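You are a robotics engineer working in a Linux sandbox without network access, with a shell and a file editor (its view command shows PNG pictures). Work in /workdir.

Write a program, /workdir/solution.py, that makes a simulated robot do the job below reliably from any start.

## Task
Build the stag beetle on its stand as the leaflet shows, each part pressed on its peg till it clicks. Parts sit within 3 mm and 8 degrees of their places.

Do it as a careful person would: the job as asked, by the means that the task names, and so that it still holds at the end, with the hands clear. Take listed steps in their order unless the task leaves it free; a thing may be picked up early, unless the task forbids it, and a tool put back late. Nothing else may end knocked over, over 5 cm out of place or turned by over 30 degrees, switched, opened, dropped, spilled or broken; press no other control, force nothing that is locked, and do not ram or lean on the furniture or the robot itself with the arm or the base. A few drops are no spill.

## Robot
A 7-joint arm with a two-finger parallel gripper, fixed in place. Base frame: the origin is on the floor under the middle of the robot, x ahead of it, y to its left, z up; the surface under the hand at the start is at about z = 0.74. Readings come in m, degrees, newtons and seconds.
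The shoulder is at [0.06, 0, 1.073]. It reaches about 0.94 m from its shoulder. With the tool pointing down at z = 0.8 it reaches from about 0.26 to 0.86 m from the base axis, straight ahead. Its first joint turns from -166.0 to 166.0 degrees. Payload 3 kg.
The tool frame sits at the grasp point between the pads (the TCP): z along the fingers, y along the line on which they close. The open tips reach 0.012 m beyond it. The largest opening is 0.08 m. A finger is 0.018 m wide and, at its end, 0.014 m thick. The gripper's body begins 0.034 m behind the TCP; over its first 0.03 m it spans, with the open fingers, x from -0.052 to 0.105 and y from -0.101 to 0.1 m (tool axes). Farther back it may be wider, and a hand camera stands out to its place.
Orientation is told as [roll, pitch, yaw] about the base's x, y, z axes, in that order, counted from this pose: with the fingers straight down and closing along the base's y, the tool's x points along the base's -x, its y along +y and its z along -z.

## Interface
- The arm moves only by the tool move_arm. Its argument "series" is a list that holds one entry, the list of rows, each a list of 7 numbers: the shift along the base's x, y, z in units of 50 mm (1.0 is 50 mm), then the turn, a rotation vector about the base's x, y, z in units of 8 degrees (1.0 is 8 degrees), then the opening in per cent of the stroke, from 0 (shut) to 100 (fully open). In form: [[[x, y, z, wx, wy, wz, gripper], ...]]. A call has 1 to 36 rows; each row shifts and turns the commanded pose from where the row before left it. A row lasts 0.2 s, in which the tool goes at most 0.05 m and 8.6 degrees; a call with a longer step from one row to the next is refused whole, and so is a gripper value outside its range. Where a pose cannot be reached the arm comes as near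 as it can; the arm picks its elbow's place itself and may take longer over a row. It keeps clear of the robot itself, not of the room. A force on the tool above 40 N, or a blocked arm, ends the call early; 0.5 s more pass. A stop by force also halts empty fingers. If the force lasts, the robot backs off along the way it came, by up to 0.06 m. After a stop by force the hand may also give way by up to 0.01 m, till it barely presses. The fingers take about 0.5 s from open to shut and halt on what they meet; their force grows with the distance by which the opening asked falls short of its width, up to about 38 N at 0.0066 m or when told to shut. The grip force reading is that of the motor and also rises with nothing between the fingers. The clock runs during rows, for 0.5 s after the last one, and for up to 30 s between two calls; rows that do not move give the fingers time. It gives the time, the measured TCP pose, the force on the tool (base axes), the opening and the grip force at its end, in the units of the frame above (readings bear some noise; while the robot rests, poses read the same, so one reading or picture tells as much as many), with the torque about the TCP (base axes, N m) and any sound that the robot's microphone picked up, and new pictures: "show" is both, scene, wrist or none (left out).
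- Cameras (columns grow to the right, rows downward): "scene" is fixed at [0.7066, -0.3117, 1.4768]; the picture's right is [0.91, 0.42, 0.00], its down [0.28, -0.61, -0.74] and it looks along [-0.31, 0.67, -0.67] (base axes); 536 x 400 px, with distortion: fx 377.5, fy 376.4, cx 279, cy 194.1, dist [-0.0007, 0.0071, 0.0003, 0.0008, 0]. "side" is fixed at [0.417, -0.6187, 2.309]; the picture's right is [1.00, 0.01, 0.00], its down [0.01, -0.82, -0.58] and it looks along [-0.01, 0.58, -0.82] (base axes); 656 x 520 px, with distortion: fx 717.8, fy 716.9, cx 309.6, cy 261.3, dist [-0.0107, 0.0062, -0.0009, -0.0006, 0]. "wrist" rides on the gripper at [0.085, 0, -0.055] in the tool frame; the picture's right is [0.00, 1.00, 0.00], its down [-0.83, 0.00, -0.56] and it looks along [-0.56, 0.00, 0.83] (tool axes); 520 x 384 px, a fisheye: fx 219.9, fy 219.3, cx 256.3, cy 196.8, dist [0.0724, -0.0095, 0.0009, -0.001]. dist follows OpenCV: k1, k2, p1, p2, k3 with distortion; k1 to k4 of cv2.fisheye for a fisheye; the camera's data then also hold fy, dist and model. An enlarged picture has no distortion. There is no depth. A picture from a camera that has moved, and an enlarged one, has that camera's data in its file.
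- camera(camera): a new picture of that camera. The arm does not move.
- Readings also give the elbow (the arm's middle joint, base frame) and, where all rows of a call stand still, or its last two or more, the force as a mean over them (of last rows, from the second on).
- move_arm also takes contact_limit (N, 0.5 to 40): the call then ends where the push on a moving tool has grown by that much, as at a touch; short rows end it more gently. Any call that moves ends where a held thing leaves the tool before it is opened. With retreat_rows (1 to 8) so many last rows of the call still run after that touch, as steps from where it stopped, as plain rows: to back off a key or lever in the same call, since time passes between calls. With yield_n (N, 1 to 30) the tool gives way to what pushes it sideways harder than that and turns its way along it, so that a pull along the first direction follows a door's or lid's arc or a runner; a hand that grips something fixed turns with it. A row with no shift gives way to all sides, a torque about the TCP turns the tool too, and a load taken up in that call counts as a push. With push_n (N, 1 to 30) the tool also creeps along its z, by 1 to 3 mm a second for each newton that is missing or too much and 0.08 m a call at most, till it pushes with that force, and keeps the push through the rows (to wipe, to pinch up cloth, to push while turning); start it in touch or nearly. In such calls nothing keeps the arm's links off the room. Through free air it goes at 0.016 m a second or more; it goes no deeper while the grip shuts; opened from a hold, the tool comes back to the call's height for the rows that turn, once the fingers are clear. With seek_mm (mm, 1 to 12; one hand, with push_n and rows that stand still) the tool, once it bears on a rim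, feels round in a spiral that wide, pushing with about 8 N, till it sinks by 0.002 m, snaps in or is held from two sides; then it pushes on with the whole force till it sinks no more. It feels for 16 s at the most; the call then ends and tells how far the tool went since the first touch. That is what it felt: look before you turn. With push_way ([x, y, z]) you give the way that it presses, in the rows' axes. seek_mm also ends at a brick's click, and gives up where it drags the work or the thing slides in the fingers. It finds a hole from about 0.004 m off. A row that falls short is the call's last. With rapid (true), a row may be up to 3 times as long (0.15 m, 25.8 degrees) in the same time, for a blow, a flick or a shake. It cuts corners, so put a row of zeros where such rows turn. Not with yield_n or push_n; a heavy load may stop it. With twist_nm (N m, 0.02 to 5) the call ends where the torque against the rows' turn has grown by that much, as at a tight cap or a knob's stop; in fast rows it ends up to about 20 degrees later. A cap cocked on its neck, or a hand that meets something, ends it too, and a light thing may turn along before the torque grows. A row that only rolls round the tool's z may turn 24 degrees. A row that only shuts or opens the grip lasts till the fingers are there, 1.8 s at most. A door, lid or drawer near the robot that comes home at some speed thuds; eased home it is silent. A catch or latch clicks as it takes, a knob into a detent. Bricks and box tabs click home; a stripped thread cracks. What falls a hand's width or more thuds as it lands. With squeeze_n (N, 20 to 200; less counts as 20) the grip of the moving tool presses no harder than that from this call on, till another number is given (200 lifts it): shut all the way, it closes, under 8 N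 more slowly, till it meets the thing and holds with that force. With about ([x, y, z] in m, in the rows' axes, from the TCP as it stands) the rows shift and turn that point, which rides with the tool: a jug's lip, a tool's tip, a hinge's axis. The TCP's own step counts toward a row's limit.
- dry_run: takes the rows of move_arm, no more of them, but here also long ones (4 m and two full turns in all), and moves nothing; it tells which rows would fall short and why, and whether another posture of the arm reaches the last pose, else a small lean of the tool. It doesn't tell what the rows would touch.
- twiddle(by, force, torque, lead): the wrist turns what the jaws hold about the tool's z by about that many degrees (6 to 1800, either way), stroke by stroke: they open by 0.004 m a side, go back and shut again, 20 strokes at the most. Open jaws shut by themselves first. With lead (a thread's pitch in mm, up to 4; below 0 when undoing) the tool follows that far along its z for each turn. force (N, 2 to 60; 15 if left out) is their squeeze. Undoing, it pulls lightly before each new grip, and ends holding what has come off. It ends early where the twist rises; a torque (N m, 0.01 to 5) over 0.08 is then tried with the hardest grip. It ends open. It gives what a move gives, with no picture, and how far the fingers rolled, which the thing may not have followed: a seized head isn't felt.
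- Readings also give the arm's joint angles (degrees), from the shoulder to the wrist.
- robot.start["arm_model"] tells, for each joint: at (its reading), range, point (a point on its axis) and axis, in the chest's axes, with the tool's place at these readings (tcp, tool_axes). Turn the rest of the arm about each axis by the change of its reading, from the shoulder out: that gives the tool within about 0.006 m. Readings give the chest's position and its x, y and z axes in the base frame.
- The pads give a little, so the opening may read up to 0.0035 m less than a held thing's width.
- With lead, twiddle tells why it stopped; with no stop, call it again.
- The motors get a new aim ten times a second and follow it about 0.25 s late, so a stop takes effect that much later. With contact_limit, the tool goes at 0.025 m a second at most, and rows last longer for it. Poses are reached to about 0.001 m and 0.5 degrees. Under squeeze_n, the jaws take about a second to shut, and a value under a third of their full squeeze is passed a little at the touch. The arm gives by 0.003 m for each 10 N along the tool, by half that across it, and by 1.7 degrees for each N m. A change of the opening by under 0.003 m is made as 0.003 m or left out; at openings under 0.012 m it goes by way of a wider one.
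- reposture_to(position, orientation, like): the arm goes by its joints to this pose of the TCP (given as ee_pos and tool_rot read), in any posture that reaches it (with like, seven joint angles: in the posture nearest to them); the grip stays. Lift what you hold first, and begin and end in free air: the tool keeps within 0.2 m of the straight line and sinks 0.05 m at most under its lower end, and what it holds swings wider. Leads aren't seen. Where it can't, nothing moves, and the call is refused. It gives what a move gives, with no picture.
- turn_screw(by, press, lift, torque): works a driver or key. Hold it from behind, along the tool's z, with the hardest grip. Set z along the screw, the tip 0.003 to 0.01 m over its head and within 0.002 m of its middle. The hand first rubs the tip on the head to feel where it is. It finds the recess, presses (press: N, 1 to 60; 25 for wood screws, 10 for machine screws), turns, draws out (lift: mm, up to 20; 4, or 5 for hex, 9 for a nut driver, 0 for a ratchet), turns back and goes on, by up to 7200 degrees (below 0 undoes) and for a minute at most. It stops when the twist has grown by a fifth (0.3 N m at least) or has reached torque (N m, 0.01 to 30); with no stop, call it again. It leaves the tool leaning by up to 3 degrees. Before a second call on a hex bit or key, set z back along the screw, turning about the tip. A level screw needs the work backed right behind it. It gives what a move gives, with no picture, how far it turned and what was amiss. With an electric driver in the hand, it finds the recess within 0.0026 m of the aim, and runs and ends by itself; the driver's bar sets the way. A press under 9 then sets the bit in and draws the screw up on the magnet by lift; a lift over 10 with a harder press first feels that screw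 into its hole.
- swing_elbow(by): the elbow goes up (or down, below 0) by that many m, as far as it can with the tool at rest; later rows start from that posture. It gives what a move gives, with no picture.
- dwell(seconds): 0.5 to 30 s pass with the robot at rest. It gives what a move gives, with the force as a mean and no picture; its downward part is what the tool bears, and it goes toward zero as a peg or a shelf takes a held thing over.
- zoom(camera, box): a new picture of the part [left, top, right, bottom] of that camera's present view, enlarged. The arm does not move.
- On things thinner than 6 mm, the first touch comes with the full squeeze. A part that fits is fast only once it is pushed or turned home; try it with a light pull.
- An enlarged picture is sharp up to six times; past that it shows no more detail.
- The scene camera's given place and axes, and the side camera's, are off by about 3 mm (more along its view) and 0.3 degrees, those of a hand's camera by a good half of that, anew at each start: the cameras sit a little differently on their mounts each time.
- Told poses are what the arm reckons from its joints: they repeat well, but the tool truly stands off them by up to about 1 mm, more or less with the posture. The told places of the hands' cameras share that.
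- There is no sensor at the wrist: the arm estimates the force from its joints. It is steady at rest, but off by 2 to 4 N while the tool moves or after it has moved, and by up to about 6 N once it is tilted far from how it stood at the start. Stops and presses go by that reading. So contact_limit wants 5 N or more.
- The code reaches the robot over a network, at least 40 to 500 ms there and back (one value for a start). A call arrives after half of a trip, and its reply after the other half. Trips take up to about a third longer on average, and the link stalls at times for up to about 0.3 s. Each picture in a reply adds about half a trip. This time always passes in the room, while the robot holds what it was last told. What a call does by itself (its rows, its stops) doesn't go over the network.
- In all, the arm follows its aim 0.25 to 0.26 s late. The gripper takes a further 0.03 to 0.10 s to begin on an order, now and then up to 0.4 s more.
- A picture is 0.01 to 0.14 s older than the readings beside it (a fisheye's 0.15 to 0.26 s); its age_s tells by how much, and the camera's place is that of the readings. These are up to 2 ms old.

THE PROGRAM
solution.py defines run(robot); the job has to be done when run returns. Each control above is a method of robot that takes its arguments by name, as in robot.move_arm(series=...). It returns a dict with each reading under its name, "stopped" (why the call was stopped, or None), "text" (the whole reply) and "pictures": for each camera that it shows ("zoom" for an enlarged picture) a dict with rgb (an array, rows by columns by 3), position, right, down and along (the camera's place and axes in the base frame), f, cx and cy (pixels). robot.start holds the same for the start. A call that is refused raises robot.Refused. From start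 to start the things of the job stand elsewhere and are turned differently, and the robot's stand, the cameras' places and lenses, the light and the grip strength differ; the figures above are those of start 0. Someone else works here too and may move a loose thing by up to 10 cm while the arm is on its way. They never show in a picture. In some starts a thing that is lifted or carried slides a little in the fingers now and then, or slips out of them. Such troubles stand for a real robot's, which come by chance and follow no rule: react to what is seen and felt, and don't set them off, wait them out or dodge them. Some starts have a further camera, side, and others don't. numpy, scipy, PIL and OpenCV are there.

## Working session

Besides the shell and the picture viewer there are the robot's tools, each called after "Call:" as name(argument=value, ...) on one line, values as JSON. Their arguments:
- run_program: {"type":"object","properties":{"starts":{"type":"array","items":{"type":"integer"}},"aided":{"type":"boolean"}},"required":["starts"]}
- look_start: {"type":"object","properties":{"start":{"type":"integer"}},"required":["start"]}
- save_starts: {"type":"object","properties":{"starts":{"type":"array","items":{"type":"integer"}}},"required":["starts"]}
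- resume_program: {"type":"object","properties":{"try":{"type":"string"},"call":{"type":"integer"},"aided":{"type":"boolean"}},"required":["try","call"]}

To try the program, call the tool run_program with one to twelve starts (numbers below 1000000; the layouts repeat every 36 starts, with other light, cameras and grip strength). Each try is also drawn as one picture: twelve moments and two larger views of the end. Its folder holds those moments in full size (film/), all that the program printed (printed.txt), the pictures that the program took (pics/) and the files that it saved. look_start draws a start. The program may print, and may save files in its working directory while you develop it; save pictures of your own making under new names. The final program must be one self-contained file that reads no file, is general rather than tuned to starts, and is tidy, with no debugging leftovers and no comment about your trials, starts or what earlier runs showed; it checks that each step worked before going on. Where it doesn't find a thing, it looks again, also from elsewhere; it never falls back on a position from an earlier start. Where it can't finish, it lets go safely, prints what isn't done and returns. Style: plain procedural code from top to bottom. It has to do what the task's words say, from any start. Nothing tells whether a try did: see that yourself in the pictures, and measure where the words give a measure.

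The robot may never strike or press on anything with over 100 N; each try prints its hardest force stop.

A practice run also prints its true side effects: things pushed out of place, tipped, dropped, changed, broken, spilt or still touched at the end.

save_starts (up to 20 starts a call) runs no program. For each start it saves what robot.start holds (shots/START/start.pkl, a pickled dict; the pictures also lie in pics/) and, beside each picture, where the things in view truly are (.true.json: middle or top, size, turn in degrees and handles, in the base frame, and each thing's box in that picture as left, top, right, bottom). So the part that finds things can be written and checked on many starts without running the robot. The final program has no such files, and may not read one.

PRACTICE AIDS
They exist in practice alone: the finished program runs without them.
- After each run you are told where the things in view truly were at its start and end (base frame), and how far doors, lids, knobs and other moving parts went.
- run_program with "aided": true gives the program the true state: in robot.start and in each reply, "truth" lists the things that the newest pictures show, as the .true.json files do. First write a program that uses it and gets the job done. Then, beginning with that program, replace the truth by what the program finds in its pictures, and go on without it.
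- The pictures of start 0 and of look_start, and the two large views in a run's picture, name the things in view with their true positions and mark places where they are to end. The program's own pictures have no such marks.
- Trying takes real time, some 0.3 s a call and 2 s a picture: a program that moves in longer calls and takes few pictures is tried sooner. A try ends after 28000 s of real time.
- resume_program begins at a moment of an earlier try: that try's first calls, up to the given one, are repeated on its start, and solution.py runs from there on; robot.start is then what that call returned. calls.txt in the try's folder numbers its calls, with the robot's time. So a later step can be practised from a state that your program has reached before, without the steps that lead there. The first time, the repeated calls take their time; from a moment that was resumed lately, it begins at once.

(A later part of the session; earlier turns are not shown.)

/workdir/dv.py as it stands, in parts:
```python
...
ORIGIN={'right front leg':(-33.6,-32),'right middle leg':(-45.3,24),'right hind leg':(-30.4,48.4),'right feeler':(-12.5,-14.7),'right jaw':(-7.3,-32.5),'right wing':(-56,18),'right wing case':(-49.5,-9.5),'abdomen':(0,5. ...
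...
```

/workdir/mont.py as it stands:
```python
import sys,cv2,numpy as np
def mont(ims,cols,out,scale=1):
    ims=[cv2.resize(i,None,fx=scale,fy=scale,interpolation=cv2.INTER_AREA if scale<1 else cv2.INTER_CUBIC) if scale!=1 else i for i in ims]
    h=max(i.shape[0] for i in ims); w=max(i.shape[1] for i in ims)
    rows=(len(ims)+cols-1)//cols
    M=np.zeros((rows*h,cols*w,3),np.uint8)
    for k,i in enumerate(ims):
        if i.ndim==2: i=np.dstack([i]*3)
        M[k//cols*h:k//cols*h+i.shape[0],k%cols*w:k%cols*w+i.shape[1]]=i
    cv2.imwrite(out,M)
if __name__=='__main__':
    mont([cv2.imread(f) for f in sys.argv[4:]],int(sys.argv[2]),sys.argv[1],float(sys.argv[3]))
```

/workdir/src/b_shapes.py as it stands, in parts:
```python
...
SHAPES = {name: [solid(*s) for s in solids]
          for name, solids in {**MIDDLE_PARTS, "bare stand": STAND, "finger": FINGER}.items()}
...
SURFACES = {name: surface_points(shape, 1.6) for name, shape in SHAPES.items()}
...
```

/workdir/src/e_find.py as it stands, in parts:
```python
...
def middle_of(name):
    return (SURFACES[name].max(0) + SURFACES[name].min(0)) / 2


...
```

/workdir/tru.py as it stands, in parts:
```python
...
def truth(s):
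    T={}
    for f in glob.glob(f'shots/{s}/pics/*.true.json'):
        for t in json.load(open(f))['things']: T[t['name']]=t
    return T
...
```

```bash
cd /workdir && cat dev_a.py dev_b.py dv.py t14.py ex9.py tr.py sf.py
```

```text
import pickle, time as _time, sys as _sys, traceback as _tb
_LOG = open("trace.txt", "w"); _FITS = []; _J = {}; _T0 = _time.time()
def dlog(*a):
    print(*a, file=_LOG, flush=True)
def _r(a, n=1):
    return np.round(np.asarray(a, float), n).tolist()
class Spy:
    def __init__(self, robot):
        self._r = robot; self.start = robot.start; self.Refused = robot.Refused; self.n = _J.get("n", 0); self.truth = {}
    def __getattr__(self, name):
        def call(**kw):
            r = getattr(self._r, name)(**kw); self.n += 1
            f = _sys._getframe(1); chain = []
            while f and len(chain) < 4 and f.f_code.co_name != "run":
                if f.f_code.co_name not in ("move", "wrapped", "<listcomp>"): chain.append(f.f_code.co_name)
                f = f.f_back
            s = f"#{self.n} {'' if name == 'move_arm' else name} {'<'.join(chain[:2])}"
            if "series" in kw: s += f" r{len(kw['series'][0])}" + "".join(f" {k[:1]}{v}" for k, v in kw.items() if k != "series")
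            if "ee_pos" in r and name != "zoom":
                s += f" t{r['t']:.0f} p{_r(np.array(r['ee_pos']) * 1e3)} F{_r(r.get('mean force', r['wrist_force']), 0)} w{r['grip_width'] * 1e3:.1f}"
                if "travel" in chain: s += f" q{[int(q) for q in r['joint angles']]}"
            if r.get("heard"): s += f" HEARD {r['heard']}"
            if r["stopped"]: s += f" STOP {str(r['stopped'])[:70]}"
            if "out of reach" in r["text"]: s += " OUTOFREACH"
            for p in r.get("pictures", {}).values(): p["n"] = self.n
            for t in r.get("truth", []):
                now = (*np.round(np.array(t["centre"]) * 1e3).astype(int).tolist(), int(t["yaw"]), t["tilt"]); old = self.truth.get(t["name"], now)
                if np.abs(np.subtract(now, old)).max() > 1: s += f" [{t['name']} {now}]"
                if np.abs(np.subtract(now, old)).max() > 1 or t["name"] not in self.truth: self.truth[t["name"]] = now
            dlog(s.replace(", ", ","))
            return r
        return call
def _light(v):
    return {k: x for k, x in v.items() if k not in ("rgb", "soft")}
def _wrap(fname, after=None, before=None):
    f = globals()[fname]
    def wrapped(*a, **k):
        if before: before(*a, **k)
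        out = f(*a, **k)
        if after: after(out, *a, **k)
        return out
    globals()[fname] = wrapped
def _refit(out, views, name, T, others, pivot, spread, search=None):
    D = inverse(pivot) @ out @ inverse(T) @ pivot
    _FITS.append(([_light(v) for v in views], name, T, others, pivot, spread, search, out, list(_J["job"]["fitted"])))
    dlog(f"    fit{len(_FITS) - 1} {name} {_r(D[:3, 3], 2)} {_r(rotation_of(D))} share {edge_share(views[-1], name, out, [*others, *views[-1]['fingers']])[0]:.2f}".replace(", ", ","))
def _work(job, name):
    _J["job"] = job
    dlog(f"== {name} real{_time.time() - _T0:.0f}s lost{sorted(job['lost'])} call{job['robot'].n}")
    pickle.dump({**job, "robot": None, "n": job["robot"].n}, open(f"job{job['robot'].n}.pkl", "wb")) if SAVE else 0
    pickle.dump(_FITS, open("fits.pkl", "wb"))
def _gr(job, name, grip, *a):
    _J["job"] = job; U = grip["pose"] @ DOWN
    dlog(f"  {_sys._getframe(2).f_code.co_name}: {name} {grip['key'][1:]} lean{rotation_of(pose(yaw=-yaw_of(U)) @ U)[1]:.0f} cost{grip['cost']:.0f} at{_r(apply(inverse(job['mat']), apply(job['poses'][name], middle_of(name))), 0)}")
def _sight(out, job, name, radius, pitch=0):
    D = inverse(job["poses"]["stand"] @ SEATS[name]) @ job["tool"] @ job["in hand"]; G = job["in hand"] @ job["grip"]["pose"]
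    dlog(f"    sight {bool(out)} rel{_r(D[:3, 3])}{_r(rotation_of(D))} grip{_r(G[:3, 3])}{_r(rotation_of(G))}".replace(", ", ","))
SAVE = True
_wrap("refit", _refit); _wrap("work_on", before=_work); _wrap("close_in", before=_gr); _wrap("sight", _sight)
_wrap("survey", lambda out, job: dlog("survey", out, [n for n in ORDER if n not in job["poses"]], "table", _r(job["mat"][2, 3], 2), "corr", _r(job["correction"][:3, 3]), _r(rotation_of(job["correction"]), 2)))
_wrap("level_stand", lambda out, job, *a: dlog("    levels", _r(job["levels"][-1], 2), _r(job["mat"][2, 3], 2), "stand", _r(job["stand levels"][-1], 2), _r(job["poses"]["stand"][2, 3], 2)))
_wrap("look_over", lambda out, job, p: dlog("  look_over lost", sorted(job["lost"])))
_wrap("travel", lambda out, job, *a, **k: out or dlog("  TRAVEL FAILED"))
_wrap("lower_onto_peg", lambda out, *a: out or dlog("  LOWER FAILED"))
_wrap("seen_on_peg", lambda out, *a: out or dlog("  NOT SEEN ON PEG"))
_wrap("take_hold", lambda out, *a: out or dlog("  HOLD FAILED"))
_wrap("relocate", lambda out, job, name, g: dlog("  relocate", name, out))
RESUME = None
if RESUME:
    _J.update(pickle.load(open(RESUME, "rb")))
    def begin(robot):
        job = {"on peg": None, "misses": 0, **_J, "robot": robot}; shape_stand(job["fitted"]); return job
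    def survey(job):
        return True
_run = run
def run(robot):
    try:
        _run(Spy(robot))
    except Exception:
        dlog(_tb.format_exc()); print(_tb.format_exc()[-200:])
    pickle.dump(_FITS, open("fits.pkl", "wb")); dlog(f"end real{_time.time() - _T0:.0f}s")
import glob,pickle,time,sys,os
for f in sorted(glob.glob('/workdir/src/[a-z]_*.py')): exec(compile(open(f).read(),f,'exec'))
from mont import mont
import tru
ORIGIN={'right front leg':(-33.6,-32),'right middle leg':(-45.3,24),'right hind leg':(-30.4,48.4),'right feeler':(-12.5,-14.7),'right jaw':(-7.3,-32.5),'right wing':(-56,18),'right wing case':(-49.5,-9.5),'abdomen':(0,5.1),'head':(0,-8.7),'neck shield':(0,1.3)}
for k,v in list(ORIGIN.items()):
    if k.startswith('right'): ORIGIN['left'+k[5:]]=(-v[0],v[1])
def true_poses(T):
    out={}
    for t in (T.values() if isinstance(T,dict) else T):
        n=t['name'].replace('beetle ','')
        if n in SHAPES: out[n]=pose(t['centre'][0]*1e3,t['centre'][1]*1e3,t['foot_top_z'][0]*1e3,t['yaw'])@pose(*ORIGIN.get(n,(0,0)))
    return out
def soften(v):
    v['soft']=np.sqrt(cv2.GaussianBlur(v['rgb'].astype(np.float32),(0,0),0.8)+25); return v
def surveys():
    for f in sorted(glob.glob('runs/01[34]_start*/log.pkl')):
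        s=int(f.split('start')[1].split('/')[0]); mat,L=pickle.load(open(f,'rb'))
        yield s,mat,[soften(v) for t,v in L if t=='survey'],[soften(v) for t,v in L if t=='stand']
def draw(v,scene,others=None,im=None,col=(255,255,0)):
    im=np.ascontiguousarray(v['rgb'][:,:,::-1]).copy() if im is None else im
    for n,T in scene:
        P,N,_=outline(v,n,T,[o for o in (scene if others is None else others) if o[1] is not T]+v.get('fingers',[]))
        for p in project(v,apply(T,P)): cv2.circle(im,(int(p[0]*16),int(p[1]*16)),10,col,-1,cv2.LINE_AA,4)
    return im
def get_cast(mat,V):
    g=apply(mat,plane_grid(np.arange(-410,411,5),np.arange(-140,141,5)))
    w=np.median(np.vstack([(lambda r,s:(r/r.mean(-1,keepdims=True))[s&(r.max(-1)<250)])(*top_view(v,g)) for v in V]),0)
    return w/w.mean()
def crop(v,n,T,size=220,others=[],text=''):
    px=project(v,apply(T,SURFACES[n])); c=(px.max(0)+px.min(0))/2; h=max(np.ptp(px,axis=0))/2*1.25; k=size/2/h
    M=np.array([[k,0,size/2-k*c[0]],[0,k,size/2-k*c[1]]]); im=cv2.warpAffine(np.ascontiguousarray(v['rgb'][:,:,::-1]),M,(size,size),flags=cv2.INTER_CUBIC)
    P,N,_=outline(v,n,T,list(others)+v.get('fingers',[]))
    for p in project(v,apply(T,P))*k+M[:,2]: cv2.circle(im,(int(p[0]*16),int(p[1]*16)),12,(255,255,0),-1,cv2.LINE_AA,4)
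    cv2.putText(im,text,(2,12),0,.42,(0,0,255)); return im
def calib(views,S):
    def setup(x): return [({**v,'pose':v['pose']@twist(x[:3],x[3:6])},'stand',S@pose(*x[6:]),v['fingers']) for v in views]
    x=align(setup,(2,2,2,.2,.2,.2,4,4,1,2),(14,10,7,5,3,2,2)); return x,[edge_share(*it)[0] for it in setup(x)]
def oldsets(name):
    out=[]
    for f in ('cal7.pkl','cal7b.pkl','cal16.pkl'):
        L,T,x=pickle.load(open(f,'rb')); P=true_poses(T)
        if name not in P: continue
        V=[]
        for l in L:
            if l[0].replace('beetle ','')==name:
                v=view_of(l[1]['pictures']['zoom']); v['pose']=v['pose']@twist(x[:3],x[3:6]); v['fingers']=[]
                if in_picture(v,project(v,apply(P[name],middle_of(name))),60): V.append(v)
        if V: out.append((V,raised(P[name],x[9]-740)))
    return out
def jobs(pat='runs/016_start*/log.pkl'):
    for f in sorted(glob.glob(pat)):
        job,(V,E)=pickle.load(open(f,'rb'))
        for v in V+[v for e in E for v in e]: soften(v)
        yield int(f.split('start')[1].split('/')[0]),job,V,E
def plan_view(job,extra=(),text=''):
    C=apply(inverse(job['mat']),np.vstack([job['room'],things_as_points(job),*extra])); C=C[np.argsort(C[:,2])]
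    im=np.zeros((480,1400,3),np.uint8); col=cv2.applyColorMap((np.clip(C[:,2]/150+.08,0,1)*255).astype(np.uint8)[:,None],cv2.COLORMAP_TURBO)[:,0]
    u=(C[:,0]+700).astype(int); w=(280-C[:,1]).astype(int); m=(u>=0)&(u<1399)&(w>=0)&(w<479)
    for du in (0,1):
        for dv in (0,1): im[w[m]+dv,u[m]+du]=col[m]
    cv2.putText(im,text,(2,14),0,.5,(255,255,255)); return im
shape_stand([])
def load_view(d,v):
    calls=[int(l.split()[0][1:]) for l in open(d+'/trace.txt') if l[0]=='#' and l.split()[1]=='zoom']
    files=sorted(glob.glob(d+'/pics/*_zoom.png'),key=lambda f:int(os.path.basename(f).split('_')[0])); files=files[len(files)-len(calls):]
    v=dict(v); v['rgb']=np.ascontiguousarray(cv2.imread(files[calls.index(v['n'])])[:,:,::-1]); return soften(v)
def load_fit(d,F,k):
    V,name,T,others,pivot,spread,search,out,fitted=F[k]; shape_stand(fitted)
    return [load_view(d,v) for v in V],name,T,others,pivot,spread,search,out
exec(open('t12.py').read().split("if __name__")[0])
# planner simulation with ideal handling
LINE=[]
def take_hold(job,name,grip): job['tool']=job['aim']=job['poses'][name]@grip['pose']; return True
def move(job,targets,*a,**k):
    if targets: job['tool']=job['aim']=targets[-1]
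    return True
def pick_up(job,name,grip):
    T=job['poses'][name]; c=grip['cost']+strain(job,T@grip['pose'],grip['width'],grip['opening'],obstacles(job,[name]))
    if c>38: LINE.append(f'{short(name)} c{c:.0f}')
    job['held']=name; job['grip']=grip; job['source']=job['poses'].pop(name); return True
def lay_down(job,spot): LINE.append(short(job['held'])+' st'); job['poses'][job['held']]=spot; job['held']=None
def drag(job,name,touch,goal): LINE.append(f"{short(name)} dr{np.linalg.norm((goal-job['poses'][name])[:3,3]):.0f}/{touch['cost']:.0f}"); job['poses'][name]=goal
def set_in_place(job,name):
    if kind_of(name) in LET_GO:
        seat=job['poses']['stand']@SEATS[name]; t=best_grip(job,name,seat,touches_of(name,TOUCHES[kind_of(name)][:1]),obstacles(job))
        if not t or t['cost']>13: LINE.append(f"{short(name)} press {t and t['cost']}")
    job['held']=None; job['fitted'].append(name); shape_stand(job['fitted']); return True
def find(job,name): return name in job['poses']
for s,job in worlds():
    if len(sys.argv)>1 and str(s) not in sys.argv[1:]: continue
    t=time.time(); job.update(failed=[],lost=set(),pulled=0.,fitted=[],held=None); shape_stand([]); LINE.clear(); mat=job['mat']; pulled=0
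    for n in ORDER:
        for _ in range(6):
            ok=n in job['fitted'] or work_on(job,n)
            if abs(job['pulled']-pulled)>1: pulled=job['pulled']; LINE.append(f'pull {pulled:.0f} at {short(n)}')
            if not ok or n in job['fitted']: break
        if n not in job['fitted']:
            if n in job['poses']:
                T=job['poses'].pop(n); LINE.append(f"FAIL {short(n)} {len(placing_grips(job,n,job['poses']['stand'],obstacles(job)))} {apply(inverse(mat)@T,middle_of(n))[:2].round()} {yaw_of(inverse(mat)@T):.0f} d{np.linalg.norm((apply(T,middle_of(n))-SHOULDER)[:2]):.0f}")
            job['fitted'].append(n); shape_stand(job['fitted'])
    print(s,f'{time.time()-t:.0f}s',' | '.join(LINE),flush=True)

FITTING_GRIPS.update({"hind leg": [(-3.5, 0, 7, 0, 14)], "middle leg": [(-1, 0, 7, 0, 14)], "front leg": [(-2, 0, 7, 0, 14)], "jaw": [(0, -2.5, 7, 90, 14)]})
LET_GO.update({"hind leg": 4.3, "middle leg": 4.3, "front leg": 5.0, "jaw": 4.3})
del ORDER[8:]
# tr.py rundir [-a] | rundir from to [-f] : compact digest of a trace (only eventful parts unless -a)
import sys,re
d=sys.argv[1]; L=open(d+'/trace.txt').read().split('\n')
if len(sys.argv)>3:
    a,b=int(sys.argv[2]),int(sys.argv[3]); n=0
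    for l in L:
        if l.startswith('#'): n=int(l.split()[0][1:])
        if a<=n<=b and ' zoom ' not in l and 'levels' not in l and ('-f' in sys.argv or not l.startswith('    fit')): print(re.sub(r'STOP stopped in row (\d+): the force on the tool changed by as much as was aske?',r'CONTACT\1',l).replace('.0,',',').replace('.0]',']').replace('beetle ','')[:200])
    sys.exit()
out=''; last=None
for l in L:
    if l.startswith('=='):
        name=l.split(' real')[0][3:]; lost=' lost'+l.split('lost')[1].split(' call')[0] if 'lost[]' not in l else ''
        out+=('\n'+name+' #'+l.split('call')[-1]+':' if name!=last else ' |' + (l.split('call')[-1] if 'snap' not in out[-9:] and 'rel[' not in out[-26:] else ''))+lost; last=name
    elif l.startswith('survey') or l.startswith('end'): out+='\n'+l
    elif l.startswith('    sight'):
        m=re.match(r'    sight (\w+) rel\[(.*?)\]\[(.*?)\] grip\[(.*?)\]\[(.*?)\]',l); z=float(m[2].split(',')[2]); p=float(m[5].split(',')[1])
        if m[1]=='False': out+=' NOSIGHT'
        if z<9.5: out+=f' rel[{m[2]}]'+(f'p{p:.0f}' if abs(p)>5 else '')
    elif l.startswith('    '): pass
    elif l.startswith('  take_hold') or l.startswith('  drag'):
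        m=re.match(r'  (\w+): (.*?) \((.*?)\) lean(\S+) cost(\S+)',l); out+=f" {m[1][:4]}({'' if m[2]==last else m[2]+' '}h{float(m[3].split(',')[2]):.0f} l{m[4]})"
    elif l.startswith('  look_over'): out+=' look'
    elif l.startswith('  '): out+=' '+l.strip()
    elif l.startswith('#'):
        n=l.split()[0]
        if 'HEARD' in l: out+=' '+l.split('HEARD ')[1].split(' STOP')[0].split(' [')[0]+(re.search(r'F\[.*?,.*?,(.*?)\.',l)[1] if ' F[' in l else '')
        if 'STOP' in l: out+=f' {n}:'+('contact' if 'changed by as much' in l else l.split('STOP ')[1][17:50])+'@'+l.split()[1].split('<')[0]
        if 'OUTOFREACH' in l: out+=f' {n}:OUTOFREACH'
    elif l.strip(): out+='\n'+l
for l in out.split('\n'):
    if l and ('-a' in sys.argv or not re.fullmatch(r'[a-z ]+ #\d+:( drag\([^)]*\) relocate [a-z ]+ True \|\d+)? take\(h\S+ l\S+\) rel\[\S+\]( \|)? snap\d+( \|)?',l)): print(l[:900])
# sf.py rundir fit numbers (a+b = same picture) -> v/a.png
exec(open('dv.py').read())
d=sys.argv[1]; F=pickle.load(open(d+'/fits.pkl','rb')); ims=[]
for a in sys.argv[2:]:
    im=None
    for k,col in zip(a.split('+'),((255,255,0),(0,255,255))):
        V,name,T,others,pivot,spread,search,out=load_fit(d,F,int(k)); im=draw(V[-1],[(name,out)],others,im,col)
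    cv2.putText(im,a,(2,14),0,.5,(0,0,255)); ims.append(im)
mont(ims,min(3,len(ims)) if len(ims)!=4 else 2,'v/a.png')
```

```bash
cd /workdir && cat t12.py t20.py; python3 tr.py runs/031_start* -a 2>&1 | head -40; ls runs | tail -20
```

```text
exec(open('dv.py').read())
def worlds():
    done=set()
    for s,job,V,E in jobs():
        P=true_poses(tru.truth(s))
        for n in P: job['poses'].setdefault(n,P[n])
        done.add(s); yield s,job
        last=job
    nb=apply(inverse(last['mat']),last['room']); nb=nb[(nb[:,1]<150)|(abs(nb[:,0])>400)]
    if not os.path.exists('sv2.pkl'):
        out={}
        for s,(mat,V,S) in pickle.load(open('sv.pkl','rb')).items():
            for v in V: soften(v)
            job={'mat':mat,'wall':250,'poses':{'stand':S}}; find_wall(job,V); job['poses'].update(recognise(V,job['mat'],ORDER,job['poses']))
            job['room']=np.vstack([find_leaflets(V,job['mat']),apply(job['mat'],nb)]); out[s]=job
        pickle.dump(out,open('sv2.pkl','wb'))
    for s,job in pickle.load(open('sv2.pkl','rb')).items():
        if s not in done: done.add(s); yield s,job
    M=pickle.load(open('mats.pkl','rb')); xs=np.arange(-210,211,4)
    for s in range(36):
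        if s not in done: yield s,{'mat':M[s],'wall':266,'poses':true_poses(tru.truth(s)),'room':apply(M[s],np.vstack([nb,leaflet(xs,0*xs+176)]))}
short=lambda n:''.join(w[:2] for w in n.split())
if __name__=='__main__':
  for s,job in worlds():
    if len(sys.argv)>1 and str(s) not in sys.argv[1:]: continue
    t=time.time(); job['failed']=[]; shape_stand([]); fitted=[]; line=[]; home=job['poses']['stand']; mat=job['mat']
    if len(job['poses']) not in (16,20): line.append('missing '+str([n for n in ORDER if n not in job['poses']]))
    for back in range(0,90,10):
        S=pose(*-back*mat[:3,1])@home
        if all(min([g['cost'] for g in placing_grips(job,n,S,job['room'])]+[99])<20 for n in ORDER[4:10]+['head']): break
    for n in ORDER:
        if n=='left front leg': job['poses']['stand']=S
        pts=obstacles(job,[n]); G=sorted(placing_grips(job,n,job['poses']['stand'],pts),key=lambda g:g['cost'])
        if not G: line.append(short(n)+' NOPLACE')
        elif n in job['poses']:
            T=job['poses'][n]; g=best_grip(job,n,T,G,pts)
            if not g:
                g=best_grip(job,n,T,all_grips(n),pts)
                if not g: line.append(f"{short(n)} NOPICK {apply(inverse(mat)@T,middle_of(n))[:2].round()} {yaw_of(inverse(mat)@T):.0f} d{np.linalg.norm((apply(T,middle_of(n))-SHOULDER)[:2]):.0f}")
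                else: line.append(short(n)+(' st' if free_spot(job,n,T,g,G) is not None else ' NOSPOT'))
            elif g['cost']>25: line.append(f"{short(n)} c{g['cost']:.0f}")
        job['poses'].pop(n,0); fitted.append(n); shape_stand(fitted)
    print(s,'back',back,f'{time.time()-t:.0f}s',' | '.join(line),flush=True)
# offsets of fitted parts / thorax pegs against the bare stand + legs, from logged sights
exec(open('dv.py').read())
res={}
SHAPES['wingpegs']=SHAPES['thorax'][3:5]; SHAPES['casepegs']=SHAPES['thorax'][5:7]; SHAPES['thbody']=SHAPES['thorax'][:3]
for d in sys.argv[1:]:
    F=pickle.load(open(d+'/fits.pkl','rb'))
    for k,f in enumerate(F):
        if f[1]!='stand' or len(f[0])>1 or 'thorax' not in f[8] or f[6] is None or f[6][0]<3: continue
        V,name,T,others,pivot,spread,search,out=load_fit(d,F,k); v=V[-1]; fitted=f[8]
        late=[n for n in fitted if ORDER.index(n)>=10]; shape_stand(ORDER[:10])
        scene={n:out@SEATS[n] for n in late}; S=refit([v],'stand',out,list(scene.items()),pivot,(2,2,.01,.01,.01,1))
        sh,ln=edge_share(v,'stand',S,list(scene.items())+v['fingers'])
        if sh<.6: continue
        for n in late+['wingpegs','casepegs','thbody']:
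            P=S@SEATS.get(n,SEATS['thorax']); o=[('stand',S)]+[(m,S@SEATS[m]) for m in late if m!=n and (m!='thorax' or n in SEATS)]
            if n not in SEATS: o+=[(m,P) for m in ('wingpegs','casepegs','thbody') if m!=n]
            if edge_share(v,n,P,o+v['fingers'])[1]<40: continue
            U=refit([v],n,P,o,P,(2,2,.01,.01,.01,.5),(2,2,0,0,0,0)); s=edge_share(v,n,U,o+v['fingers'])[0]
            eye=apply(inverse(P),v['pose'][:3,3])
            if s>.55: res.setdefault(n,[]).append([*(inverse(P)@U)[:2,3],eye[0]/eye[2],eye[1]/eye[2]])
for n,r in res.items():
    r=np.array(r); A=np.zeros((2*len(r),3)); A[0::2,0]=1; A[1::2,1]=1; A[0::2,2]=-r[:,2]; A[1::2,2]=-r[:,3]
    x=np.linalg.lstsq(np.vstack([A,[0,0,.5]]),np.r_[r[:,:2].ravel(),0],rcond=None)[0]
    print(n,len(r),'median',np.median(r[:,:2],0).round(2),'sd',r[:,:2].std(0).round(2),'xyz',x.round(2))
left hind leg #30: take(stand h90 l0) take(h180 l0) rel[-0.2,0.4,4.2] | snap23
right hind leg #66: take(h0 l0) rel[-0.1,-0.3,3.7] | snap21
left middle leg #92: take(h180 l0) rel[0.1,0.3,3.8] | snap23
right middle leg #120: take(right front leg h0 l8) relocate right front leg True |132 take(h0 l0) rel[0.4,0.1,5.0] | snap21
left front leg #160: take(h115 l0) relocate left front leg True |172 take(h180 l0) rel[1.0,0.8,7.1] rel[0.8,0.4,6.9] rel[0.3,0.4,5.3] | snap21
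right front leg #218: take(h0 l0) rel[1.2,0.8,6.9] rel[1.3,0.9,6.8] rel[1.8,1.2,6.9] rel[0.1,1.0,6.4] LOWER FAILED TRAVEL FAILED TRAVEL FAILED
end real389s
016_start32
016_start35
017_start24
018_start24
019_start24
020_start0
021_start0
022_start0
023_start0
024_start0
025_start0
026_start0
027_start0
028_start0
029_start0
030_start1
030_start2
030_start3
030_start4
031_start1
```

```bash
cd /workdir && sed -i "s|^for d in sys.argv\[1:\]:|for n in ('wingpegs','casepegs','thbody'): SURFACES[n]=surface_points(SHAPES[n],1.6)\nfor d in sys.argv[1:]:|" t20.py && time python3 t20.py runs/030_start3 runs/030_start4
```

```text
thorax 17 median [0.07 0.98] sd [0.2  0.41] xyz [0.04 0.92 0.49]
wingpegs 7 median [-0.1   0.99] sd [0.13 0.67] xyz [0.03 0.64 0.81]
casepegs 15 median [0.06 0.99] sd [0.21 0.33] xyz [0.07 0.93 0.48]
thbody 17 median [0.11 0.7 ] sd [0.16 0.36] xyz [0.06 0.65 0.21]
head 11 median [0.04 0.52] sd [0.23 0.22] xyz [0.05 0.4  0.17]
abdomen 11 median [-0.11 -0.58] sd [0.18 0.47] xyz [-0.08 -0.41  0.46]
neck shield 12 median [-0.    2.48] sd [0.58 0.65] xyz [ 0.14  2.59 -0.5 ]
name plate 5 median [ 0.11 -0.09] sd [0.24 0.11] xyz [ 0.03 -0.43 -0.5 ]
left wing 10 median [0.04 0.77] sd [0.3  0.28] xyz [0.05 0.77 0.43]
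right wing 7 median [-0.11  0.65] sd [0.33 0.2 ] xyz [-0.05  0.78  0.44]
left wing case 2 median [0.36 1.07] sd [0.11 0.09] xyz [0.34 1.08 0.03]
real	0m11.302s
user	0m19.350s
sys	0m0.100s
```

```bash
cd /workdir && python3 tr.py runs/031_start1 172 260 | cut -c1-170
```

```text
#172  rise<lay_down r2 t276 p[574.8,265.9,805.1] F[-2,-0,-1] w16.3
  relocate left front leg True
== left front leg real229s lost[] call172
  take_hold: left front leg (2, 0, 180) lean0 cost0 at[-180, 30, 6]
#173  travel<close_in r13 t280 p[552.2,215.5,817.1] F[-1,-1,-1] w23.0 q[3,25,19,129,-17,28,-58]
#175  close_in<take_hold r3 c8 t282 p[552.3,215.2,778.2] F[0,-1,-0] w23.0
#177  take_hold<pick_up r7 c8 t285 p[551.1,216.1,759.4] F[-1,-1,-1] w23.0
#178  take_hold<pick_up r1 t286 p[551.1,216.1,759.5] F[-1,-1,-1] w13.1
#179  rise<pick_up r1 t287 p[550.8,216.1,790] F[-1,0,-2] w13.1 [left front leg (580,255,776,-85,0)]
#180  travel<lower_onto_peg r11 t290 p[600.4,93.2,843.2] F[-0,-1,-1] w13.1 q[-9,22,18,127,-13,32,-73] [left front leg (631,131,829,-87,0)]
    sight True rel[1.1,4.3,48.1][-0.2,0,0.2] grip[-1.1,0.5,0.2][0,-0,0]
#182  lower_onto_peg<set_in_place r3 c8 t292 p[598.4,91.6,811] F[-1,-1,-1] w13.1 [left front leg (629,129,797,-87,0)]
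    sight True rel[2.6,2.3,15.9][-0.2,0,-0.2] grip[-1.5,0.1,0.2][0,-0,0.1]
#184  wiggle_down<lower_onto_peg r5 c6 t295 p[597.7,92.7,807.3] F[-1,-0,-1] w13.1 [left front leg (628,130,793,-87,0)]
#185  wiggle_down<lower_onto_peg r3 c6 t296 p[597.7,92.8,806.4] F[-1,0,-1] w13.1
#186  wiggle_down<lower_onto_peg r3 c6 t298 p[597.7,92.8,806.4] F[-1,0,-1] w13.1
#187  wiggle_down<lower_onto_peg r29 c12 t304 p[596.5,92.8,802.3] F[-6,-0,4] w13.1 [left front leg (627,130,788,-88,1)]
    sight True rel[1,0.8,7.1][-0.4,0.4,-0.4] grip[-1,0,0.1][-0,-0.4,0.2]
#189  lower_onto_peg<set_in_place r6 t306 p[598.7,91.3,844] F[-1,-0,-0] w13.1 [left front leg (629,129,830,-87,1)]
    sight True rel[2.9,2.8,48.8][0,-0.1,-0.2] grip[-1.1,0.2,0.1][-0,-0.4,0.4]
#191  lower_onto_peg<set_in_place r3 c8 t309 p[599.2,91.8,811.4] F[-0,-1,-1] w13.1 [left front leg (630,129,797,-87,1)]
    sight True rel[2.7,3.2,16.2][0,-0.1,-0.3] grip[-0.8,0.3,0.1][0,-0.4,0.5]
#193  wiggle_down<lower_onto_peg r5 c6 t312 p[598.3,93,807.4] F[-0,-1,-1] w13.1 [left front leg (629,131,793,-87,1)]
#194  wiggle_down<lower_onto_peg r3 c6 t313 p[598.1,93.1,806.3] F[0,-1,-1] w13.1
#195  wiggle_down<lower_onto_peg r3 c6 t314 p[598.1,93.1,806.3] F[0,-1,-1] w13.1
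#196  wiggle_down<lower_onto_peg r29 c12 t320 p[596.4,93.2,802.1] F[-7,1,5] w13.1 [left front leg (627,131,788,-87,1)]
    sight True rel[0.8,0.4,6.9][-0.2,0.3,-0.5] grip[-1,0.2,0.1][-0,-0.7,0.8]
#198  lower_onto_peg<set_in_place r6 t323 p[599.1,91.3,843.3] F[-0,-1,-1] w13.1 [left front leg (629,129,829,-87,1)]
    sight True rel[2.8,3.3,48.1][0,0.5,-0.3] grip[-1.3,0.1,0.1][-0,-1,1]
#200  lower_onto_peg<set_in_place r3 c8 t326 p[598.6,91.4,811.8] F[-1,-1,-1] w13.1 [left front leg (629,129,797,-87,1)]
    sight True rel[2.6,2.7,16.6][0.1,0.1,-0.2] grip[-1.3,0.2,0.1][-0,-1,1]
#202  wiggle_down<lower_onto_peg r5 c6 t328 p[597.6,93.3,807] F[-2,-1,-0] w13.1 [left front leg (628,131,792,-87,1)]
#203  wiggle_down<lower_onto_peg r3 c6 t329 p[597.6,93.5,805.8] F[-1,-1,0] w13.1
#204  wiggle_down<lower_onto_peg r3 c6 t330 p[597.6,93.5,805.8] F[-1,-1,-0] w13.1
#205  wiggle_down<lower_onto_peg r29 c12 t337 p[596.9,93.5,800.6] F[-4,-1,1] w13.1 [left front leg (627,131,786,-87,2)]
    sight True rel[0.3,0.4,5.3][-0.1,0.1,-0.6] grip[-1.4,0.1,0.1][0,-1.1,1.4]
#207  set_in_place<work_on r2 c6 t338 p[596.9,93.5,800.6] F[-4,-1,0] w13.1
#208  rise<set_in_place r1 t339 p[597.7,94,800.6] F[-1,-0,0] w23.0 [left front leg (627,131,779,-87,6)]
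#209  rise<set_in_place r1 t340 p[597.9,93.4,831.8] F[-1,0,-0] w23.0
== left front leg real293s lost[] call209
#211  travel<press_with_fingertips r2 t342 p[599,93.5,825.6] F[-1,-0,-1] w0.0 q[-8,24,17,127,-14,29,-71]
#212  press_with_fingertips<fasten r3 c8 t344 p[599.5,93.1,810.9] F[-1,1,1] w0.0
#213  press<press_with_fingertips r13 c30 t347 p[599,93.9,800.7] F[-4,-4,9] w0.0 [left front leg (628,131,783,-88,0)]
#214  press<press_with_fingertips r5 c30 t348 p[599,93.9,800.6] F[-4,-1,13] w0.0
#215  press<press_with_fingertips r5 c30 t350 p[599,93.9,800.5] F[-6,-2,18] w0.0
#216  press<press_with_fingertips r5 c30 t352 p[598.6,93.5,799.3] F[-5,-1,21] w0.0 HEARD snap
#217  press<press_with_fingertips r2 t353 p[602.1,89.8,801.9] F[-0,-0,-1] w0.0
#218  rise<press_with_fingertips r1 t354 p[602,90.3,833.2] F[-1,-0,-1] w0.0
== right front leg real308s lost[] call218
  take_hold: right front leg (-2, 0, 0) lean0 cost0 at[160, -30, 6]
#219  travel<close_in r26 t360 p[478.8,-64,817.9] F[-1,-0,-1] w23.0 q[6,11,-13,151,9,17,55]
#221  close_in<take_hold r3 c8 t363 p[479.5,-63.6,778.9] F[-1,-1,-1] w23.0
#223  take_hold<pick_up r7 c8 t365 p[478,-62.3,760.2] F[-1,-0,0] w23.0
#224  take_hold<pick_up r1 t366 p[478,-62.3,760.3] F[-1,-0,0] w13.1
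#225  rise<pick_up r1 t367 p[477.2,-62.3,789.8] F[0,-0,-1] w13.1 [right front leg (519,-85,775,-72,0)]
#226  travel<lower_onto_peg r12 t370 p[601.1,56,845.2] F[-1,-1,-1] w13.1 q[18,21,-12,128,8,31,88] [right front leg (634,22,831,-89,0)]
    sight True rel[2.5,3.3,48.7][0,-0,-1] grip[1.5,0,1.4][0.1,-0,0.6]
#228  lower_onto_peg<set_in_place r3 c8 t373 p[600.5,56,813.2] F[-0,-2,-2] w13.1 [right front leg (634,23,799,-88,0)]
    sight True rel[2.8,2.6,16.7][0,0,-0.2] grip[1.1,-0.1,1.4][0.1,0,0.9]
#230  wiggle_down<lower_onto_peg r5 c6 t376 p[599.5,58,809.6] F[-0,-1,-1] w13.1 [right front leg (633,25,795,-88,0)]
#231  wiggle_down<lower_onto_peg r3 c6 t377 p[599.7,57.9,808.8] F[-0,-1,-1] w13.1
#232  wiggle_down<lower_onto_peg r3 c6 t378 p[599.7,57.9,808.7] F[-0,-1,-1] w13.1
#233  wiggle_down<lower_onto_peg r29 c12 t385 p[598.6,57.6,803.4] F[-2,2,0] w13.1 [right front leg (632,24,789,-88,0)]
    sight True rel[1.2,0.8,6.9][-0,0.5,-0] grip[0.7,0.1,1.3][0.1,0.5,0.7]
#235  lower_onto_peg<set_in_place r6 t387 p[600.4,56.6,845.4] F[-2,-0,-1] w13.1 [right front leg (634,23,831,-88,1)]
    sight True rel[2.2,2.5,48.9][-0.1,-0.6,0.4] grip[1.3,-0.2,1.4][0.1,-0,0.3]
#237  lower_onto_peg<set_in_place r3 c8 t390 p[599.9,56.3,813.2] F[-0,-1,-1] w13.1 [right front leg (633,23,799,-88,0)]
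    sight True rel[2.4,2,16.7][-0,-0.1,-0.2] grip[1.1,-0.3,1.4][0.1,-0,0.5]
#239  wiggle_down<lower_onto_peg r5 c6 t393 p[599.5,57.7,809.2] F[-1,-1,-1] w13.1 [right front leg (633,24,795,-88,0)]
#240  wiggle_down<lower_onto_peg r3 c6 t394 p[599.4,57.8,808.4] F[-1,-0,-1] w13.1
#241  wiggle_down<lower_onto_peg r3 c6 t395 p[599.4,57.8,808.4] F[-0,-0,-1] w13.1
#242  wiggle_down<lower_onto_peg r29 c12 t402 p[598.8,57.7,803.4] F[-2,-0,-0] w13.1 [right front leg (632,24,789,-88,1)]
    sight True rel[1.3,0.9,6.8][-0,0.5,0] grip[0.7,-0.2,1.3][0.1,0.5,0.4]
#244  lower_onto_peg<set_in_place r6 t404 p[600.2,57.2,845.4] F[-1,-1,-1] w13.1 [right front leg (634,24,831,-88,1)]
    sight True rel[1.6,2.4,48.8][-0,-0.6,0.4] grip[1.3,-0.1,1.3][0.1,0.1,-0]
#246  lower_onto_peg<set_in_place r3 c8 t407 p[600.8,56.7,813.2] F[-2,0,-0] w13.1 [right front leg (634,23,798,-88,0)]
    sight True rel[2.1,2.7,16.6][0.2,0.1,-0.5] grip[0.9,-0.4,1.3][0.1,0.1,0.4]
#248  wiggle_down<lower_onto_peg r5 c6 t409 p[599.6,56.2,809.6] F[-1,-0,-0] w13.1 [right front leg (633,23,795,-88,0)]
#249  wiggle_down<lower_onto_peg r3 c6 t410 p[599.5,56.4,808.8] F[-1,-0,0] w13.1
#250  wiggle_down<lower_onto_peg r3 c6 t412 p[599.5,56.4,808.8] F[-1,-0,0] w13.1
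#251  wiggle_down<lower_onto_peg r29 c12 t418 p[599.1,57.1,803.5] F[-4,2,2] w13.1 [right front leg (633,24,788,-88,1)]
    sight True rel[1.8,1.2,6.9][0.1,1,0.3] grip[0.6,-0.2,1.3][0.1,1,0.2]
#253  lower_onto_peg<set_in_place r6 t420 p[600.5,57.1,845.4] F[0,-0,-1] w13.1 [right front leg (634,23,831,-88,1)]
    sight True rel[2.1,2.4,48.8][-0,0.2,0.2] grip[0.3,-0.2,1.3][0.1,1.1,-0.1]
#255  lower_onto_peg<set_in_place r3 c8 t423 p[601,56.7,813.7] F[-1,-1,-1] w13.1 [right front leg (634,23,799,-88,1)]
    sight True rel[2.6,2.8,17.1][-0,0.2,-0.1] grip[0.4,-0.2,1.3][0.1,1.1,0.2]
#257  wiggle_down<lower_onto_peg r5 c6 t426 p[600,59.5,809.2] F[-0,-0,-1] w13.1 [right front leg (633,26,795,-88,1)]
#258  wiggle_down<lower_onto_peg r3 c6 t427 p[599.9,59.6,808.2] F[-0,-0,-1] w13.1
#259  wiggle_down<lower_onto_peg r3 c6 t428 p[599.9,59.6,808.3] F[-0,-0,-1] w13.1
#260  wiggle_down<lower_onto_peg r29 c12 t435 p[599,59.3,803] F[-4,-1,-0] w13.1 [right front leg (632,25,788,-88,2)]
```

```bash
cd /workdir && cat tru.py; ls runs/030_start3 | grep -v job; python3 - <<'E'
exec(open('dv.py').read())
T=tru.truth(3)
for t in (T.values() if isinstance(T,dict) else T):
    n=t['name'].replace('beetle ','')
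    if n in SHAPES: print(n,t['size'],np.ptp(SURFACES[n],axis=0).round(1),middle_of(n).round(1),ORIGIN.get(n))
E
for s in 3 4; do python3 tr.py runs/030_start$s -a | cut -c1-260; done
```

```text
import json,glob,pickle
def truth(s):
    T={}
    for f in glob.glob(f'shots/{s}/pics/*.true.json'):
        for t in json.load(open(f))['things']: T[t['name']]=t
    return T
def start(s): return pickle.load(open(f'shots/{s}/start.pkl','rb'))
calls.txt
film
film.png
fits.pkl
pics
printed.txt
solution.py
trace.txt
stand [0.11, 0.225, 0.045] [110. 225.  36.] [ 0.  0. 27.] None
abdomen [0.048, 0.059, 0.022] [47.6 59.6 22. ] [ 0.  -4.6 11. ] (0, 5.1)
thorax [0.056, 0.048, 0.039] [55.4 47.5 38.7] [ 0.  -0.  19.4] None
neck shield [0.061, 0.031, 0.027] [60.8 30.6 27. ] [ 0.  -3.1 13.5] (0, 1.3)
head [0.078, 0.036, 0.024] [77.5 35.2 24. ] [ 0.   8.7 12. ] (0, -8.7)
name plate [0.064, 0.018, 0.015] [63.6 17.7 15.2] [0.  0.  7.6] None
left front leg [0.08, 0.079, 0.012] [81.  79.6 12.7] [-33.5  32.8   6.4] (33.6, -32)
left middle leg [0.104, 0.06, 0.012] [104.4  61.9  12. ] [-45.2 -23.9   6. ] (45.3, 24)
left hind leg [0.076, 0.108, 0.012] [ 76.1 109.4  12.2] [-31.  -47.7   6.1] (30.4, 48.4)
left jaw [0.03, 0.081, 0.012] [29.7 80.1 12.4] [-7.8 33.   6.2] (7.3, -32.5)
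left feeler [0.039, 0.046, 0.011] [39.4 44.9 11. ] [-12.7  15.5   5.5] (12.5, -14.7)
left wing [0.125, 0.049, 0.011] [124.4  48.6  11. ] [-55.2 -16.7   5.5] (56, 18)
left wing case [0.112, 0.041, 0.016] [111.8  39.9  16. ] [-48.9   8.    8. ] (49.5, -9.5)
right front leg [0.08, 0.079, 0.012] [81.  79.6 12.7] [33.5 32.8  6.4] (-33.6, -32)
right middle leg [0.104, 0.06, 0.012] [104.4  61.9  12. ] [ 45.2 -23.9   6. ] (-45.3, 24)
right hind leg [0.076, 0.108, 0.012] [ 76.1 109.4  12.2] [ 31.  -47.7   6.1] (-30.4, 48.4)
survey True [] table 739.34 corr [-0.9, -0.1, -0.2] [-0.04, 0.12, -0.21]
left hind leg #30: take(h210 l0) rel[0.3,-0.0,4.6] | snap21
right hind leg #56: take(h-30 l16) rel[-0.4,-0.1,4.7] #73:contact@set_in_place |75 snap26
left middle leg #84: take(h184 l0) rel[-0.5,0.0,6.6]p8 rel[-0.1,-0.2,3.9]p11 | snap22
right middle leg #119: take(h-4 l0) rel[-0.3,-0.2,4.1] #135:contact@set_in_place |137 snap26
left front leg #146: take(h164 l8) rel[-0.1,-0.3,3.3] | snap26
right front leg #174: take(h16 l8) rel[-0.3,-0.3,4.0] #191:contact@set_in_place |193 snap23
left jaw #202: take(h122 l0) rel[-0.1,-0.3,3.5] | snap26
right jaw #230: take(h58 l0) rel[-0.3,-0.4,4.9]p6 #247:contact@set_in_place |249 snap18
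left feeler #257: take(h180 l-16) rel[0.3,-0.2,3.9] | snap20
right feeler #283: take(h0 l-8) rel[-0.7,0.3,3.2] | snap22
thorax #310: take(h90 l-16) #325:contact@wiggle_down #329:contact@lower_onto_peg LOWER FAILED |335 take(h90 l-16) rel[0.3,0.9,1.7] snap19 |
abdomen #357: take(h270 l0) rel[0.4,-0.8,2.7] snap23 |
head #379: take(h0 l0) #387:: the held thing left the tool; t@travel TRAVEL FAILED LOWER FAILED |387 lost['head'] look take(h0 l0) rel[0.2,0.6,6.1] snap11 |
neck shield #409: take(h90 l0) rel[-0.2,0.6,2.6] snap23 |
name plate #433: take(h270 l8) rel[-0.0,0.4,1.1] snap25 |
left wing #456: drag(h1 l0) relocate left wing True |464 take(h175 l8) rel[0.0,0.2,2.7] #480:contact@set_in_place |482 snap22
right wing #490: drag(h1 l0) relocate right wing True |498 take(h5 l8) rel[-0.4,-0.4,3.1] | snap24
left wing case #525: take(h180 l0) look HOLD FAILED |533 take(h180 l-8) rel[0.4,0.5,3.1] snap21 |
right wing case #556: drag(h2 l0) relocate right wing case True |564 take(h180 l-16) rel[1.6,0.4,4.2] snap24 |
end real1265s
survey True [] table 740.16 corr [1.2, -0.2, -1.7] [-0.1, 0.08, -0.11]
left hind leg #30: take(h210 l0) rel[0.4,-0.1,5.3] | snap23
right hind leg #58: take(h-30 l16) rel[-0.4,-0.1,4.5]p13 #75:contact@set_in_place |77 snap26
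left middle leg #86: take(h184 l0) rel[0.4,-0.1,5.3]p5 | snap22
right middle leg #113: drag(h3 l40) relocate right middle leg True |122 take(h-53 l40) #129: the held thing left the tool; th@rise relocate right middle leg True |129 lost['right middle leg'] look take(h127 l0) relocate right middle leg True |143 take(h-4 l0) 
left front leg #170: take(h164 l8) rel[0.0,0.0,4.7] | snap28
right front leg #199: take(h16 l0) rel[-0.7,-0.3,3.6] | snap21
left jaw #226: take(h122 l0) rel[-0.1,-0.1,4.6] | snap18
right jaw #254: take(h58 l0) #260: the force on the tool passed its@take_hold rel[-0.4,-0.6,3.0] | snap18
left feeler #281: take(h180 l-16) rel[2.6,-0.1,3.4] | snap23
right feeler #307: take(h0 l-8) rel[0.6,0.2,3.5] | snap19
thorax #333: take(h270 l0) #341:: the held thing left the tool; t@travel TRAVEL FAILED LOWER FAILED |341 lost['thorax'] look drag(h0 l0) relocate thorax True |352 drag(h0 l0) relocate thorax True |360 take(h90 l0) rel[0.0,1.5,3.6] snap17 |
abdomen #382: take(h180 l16) relocate abdomen True |394 take(h90 l0) #409:contact@wiggle_down rel[1.0,0.9,9.2] rel[0.2,-0.9,2.4] snap19 |
head #425: take(h0 l0) rel[0.1,0.5,6.3] snap12 |
neck shield #446: take(h90 l16) rel[-0.1,0.0,2.3] snap18 |
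name plate #469: take(h90 l0) rel[-0.9,2.6,9.2] rel[0.8,0.8,1.0] snap14 |
left wing #491: drag(h0 l0) relocate left wing True |499 take(h175 l0) rel[0.6,-0.3,2.9] #516:contact@set_in_place |518 snap22
right wing #526: drag(h1 l0) relocate right wing True |534 take(h5 l8) rel[-0.1,0.2,2.9] #550:contact@set_in_place |552 snap18
left wing case #560: drag(h0 l0) relocate left wing case True |568 take(h180 l8) rel[0.5,0.4,3.6] snap23 |
right wing case #590: take(h0 l0) rel[-0.0,-0.0,2.9] snap23 |
end real1299s
```

```bash
cd /workdir && python3 - <<'E'
import re,glob,numpy as np
for d in ['runs/030_start3','runs/030_start4','runs/030_start1']+sorted(glob.glob('runs/02[5-9]_start0')):
    st={}
    for l in open(d+'/trace.txt'):
        for m in re.finditer(r'\[([a-z ]+) \((-?\d+),(-?\d+),(-?\d+),(-?\d+),',l): st[m[1].replace('beetle ','')]=np.array(m.groups()[1:],float)
    print(d,{k:v.tolist() for k,v in st.items() if k in('stand','thorax','abdomen','head','neck shield','name plate')})
E
tail -5 runs/030_start3/calls.txt; cat runs/030_start3/printed.txt | tail
```

```text
runs/030_start3 {'stand': [335.0, 389.0, 762.0, -45.0], 'thorax': [340.0, 394.0, 797.0, -45.0], 'abdomen': [300.0, 354.0, 787.0, -45.0], 'head': [393.0, 449.0, 788.0, -44.0], 'neck shield': [369.0, 424.0, 790.0, -45.0], 'name plate': [266.0, 320.0, 767.0, -45.0]}
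runs/030_start4 {'thorax': [389.0, 339.0, 796.0, -49.0], 'abdomen': [347.0, 302.0, 787.0, -50.0], 'head': [446.0, 389.0, 788.0, -49.0], 'neck shield': [420.0, 367.0, 790.0, -48.0], 'name plate': [311.0, 270.0, 767.0, -49.0]}
runs/030_start1 {'stand': [547.0, 75.0, 762.0, -88.0], 'thorax': [553.0, 75.0, 797.0, -88.0], 'abdomen': [497.0, 74.0, 787.0, -88.0], 'head': [630.0, 78.0, 788.0, -89.0]}
runs/025_start0 {'head': [634.0, -145.0, 1312.0, 31.0]}
runs/026_start0 {'head': [435.0, 479.0, 788.0, -45.0]}
runs/027_start0 {'head': [434.0, 478.0, 793.0, -46.0], 'stand': [374.0, 420.0, 764.0, -46.0], 'abdomen': [339.0, 386.0, 789.0, -46.0], 'thorax': [379.0, 425.0, 798.0, -46.0]}
runs/028_start0 {}
runs/029_start0 {'head': [435.0, 479.0, 788.0, -45.0], 'neck shield': [410.0, 455.0, 790.0, -44.0], 'name plate': [306.0, 354.0, 767.0, -45.0]}
585 1231.5 s move_arm
586 1232.6 s move_arm
587 1233.0 s zoom
588 1234.8 s move_arm
589 1237.5 s move_arm
The beetle is built.
```

```bash
cd /workdir && python3 tr.py runs/030_start3 409 445 -f | grep -E "fit|sight|==" | cut -c1-140
```

```text
    fit191 stand [-0.06,0.15,-0] [0,0,-0] share 0.78
    fit192 head [0.03,0.29,0] [-0,-0,0.2] share 0.91
== neck shield real829s lost[] call409
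    fit193 neck shield [1.3,0.07,0] [0,-0,-0.2] share 0.83
    fit194 neck shield [0.22,-0.13,0.11] [0,-0,-0.1] share 0.85
    fit195 neck shield [0.3,-0.12,-0] [-0,0,-0.1] share 0.85
    fit196 neck shield [-0.18,0.27,0] [0,0,-0.1] share 0.90
    fit197 stand [0.22,0.16,0] [-0,-0,-0.1] share 0.82
    sight True rel[-0.4,0.4,44.7][-0,0.1,-0.1] grip[-0.4,0.4,0.4][0,0,-0.1]
    fit198 neck shield [-0.21,0.24,0] [-0,-0,0.1] share 0.92
    fit199 stand [0,0.96,0] [-0,0,-0.1] share 0.80
    sight True rel[0,0,15.4][-0,0.1,0] grip[-0.6,0.6,0.4][0,0,0]
    fit200 stand [0.02,-0.4,0.62] [-0,0,0] share 0.77
    fit201 stand [-0,-0.16,0] [-0,0,0] share 0.81
    fit202 neck shield [0.23,-0.03,0] [0,-0,-0.2] share 0.95
    fit203 stand [0.16,-0.44,0] [-0,0,-0.1] share 0.75
    sight True rel[-0.2,0.6,2.6][0,0.1,0.2] grip[-0.3,0.6,0.4][0,-0,-0.1]
== neck shield real880s lost[] call432
    fit204 stand [-0.29,0.12,0] [-0,-0,0.1] share 0.74
    fit205 neck shield [-0.08,1.56,0] [-0,-0,0.1] share 0.87
== name plate real881s lost[] call433
    fit206 name plate [-0.04,1.08,-0] [0,-0,0.2] share 0.98
    fit207 name plate [-0.03,-0.22,-0.44] [0,-0,0] share 0.97
    fit208 name plate [-0.15,-0.06,-0] [0,-0,-0] share 0.97
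    fit209 name plate [0.68,-0.22,0] [0,-0,-0.6] share 0.20
    fit210 name plate [-0.16,-0.21,5.34] [0.2,2,-0.4] share 0.98
    fit211 stand [-0.26,-0.98,0] [0,-0,0] share 0.78
    sight True rel[0.4,3.1,40.7][2,0.1,0.2] grip[-0.4,-0.5,5.6][-0.1,1.8,-0.2]
    fit212 name plate [-0.3,-0.07,-0] [-0,0,-0] share 0.98
    fit213 stand [-0.07,-0.84,-0] [-0,-0,-0.1] share 0.83
    sight True rel[0.7,1.1,10.9][0.2,0.2,0.1] grip[-0.7,-0.5,5.6][-0.1,1.8,-0.3]
    fit214 stand [0,0.73,0.06] [0,-0,0.1] share 0.72
    fit215 stand [-0.02,0.69,0] [0,-0,0] share 0.74
```

```bash
cd /workdir && python3 sf.py runs/030_start3 195 198 202 205 
```

```text
(no output)
```

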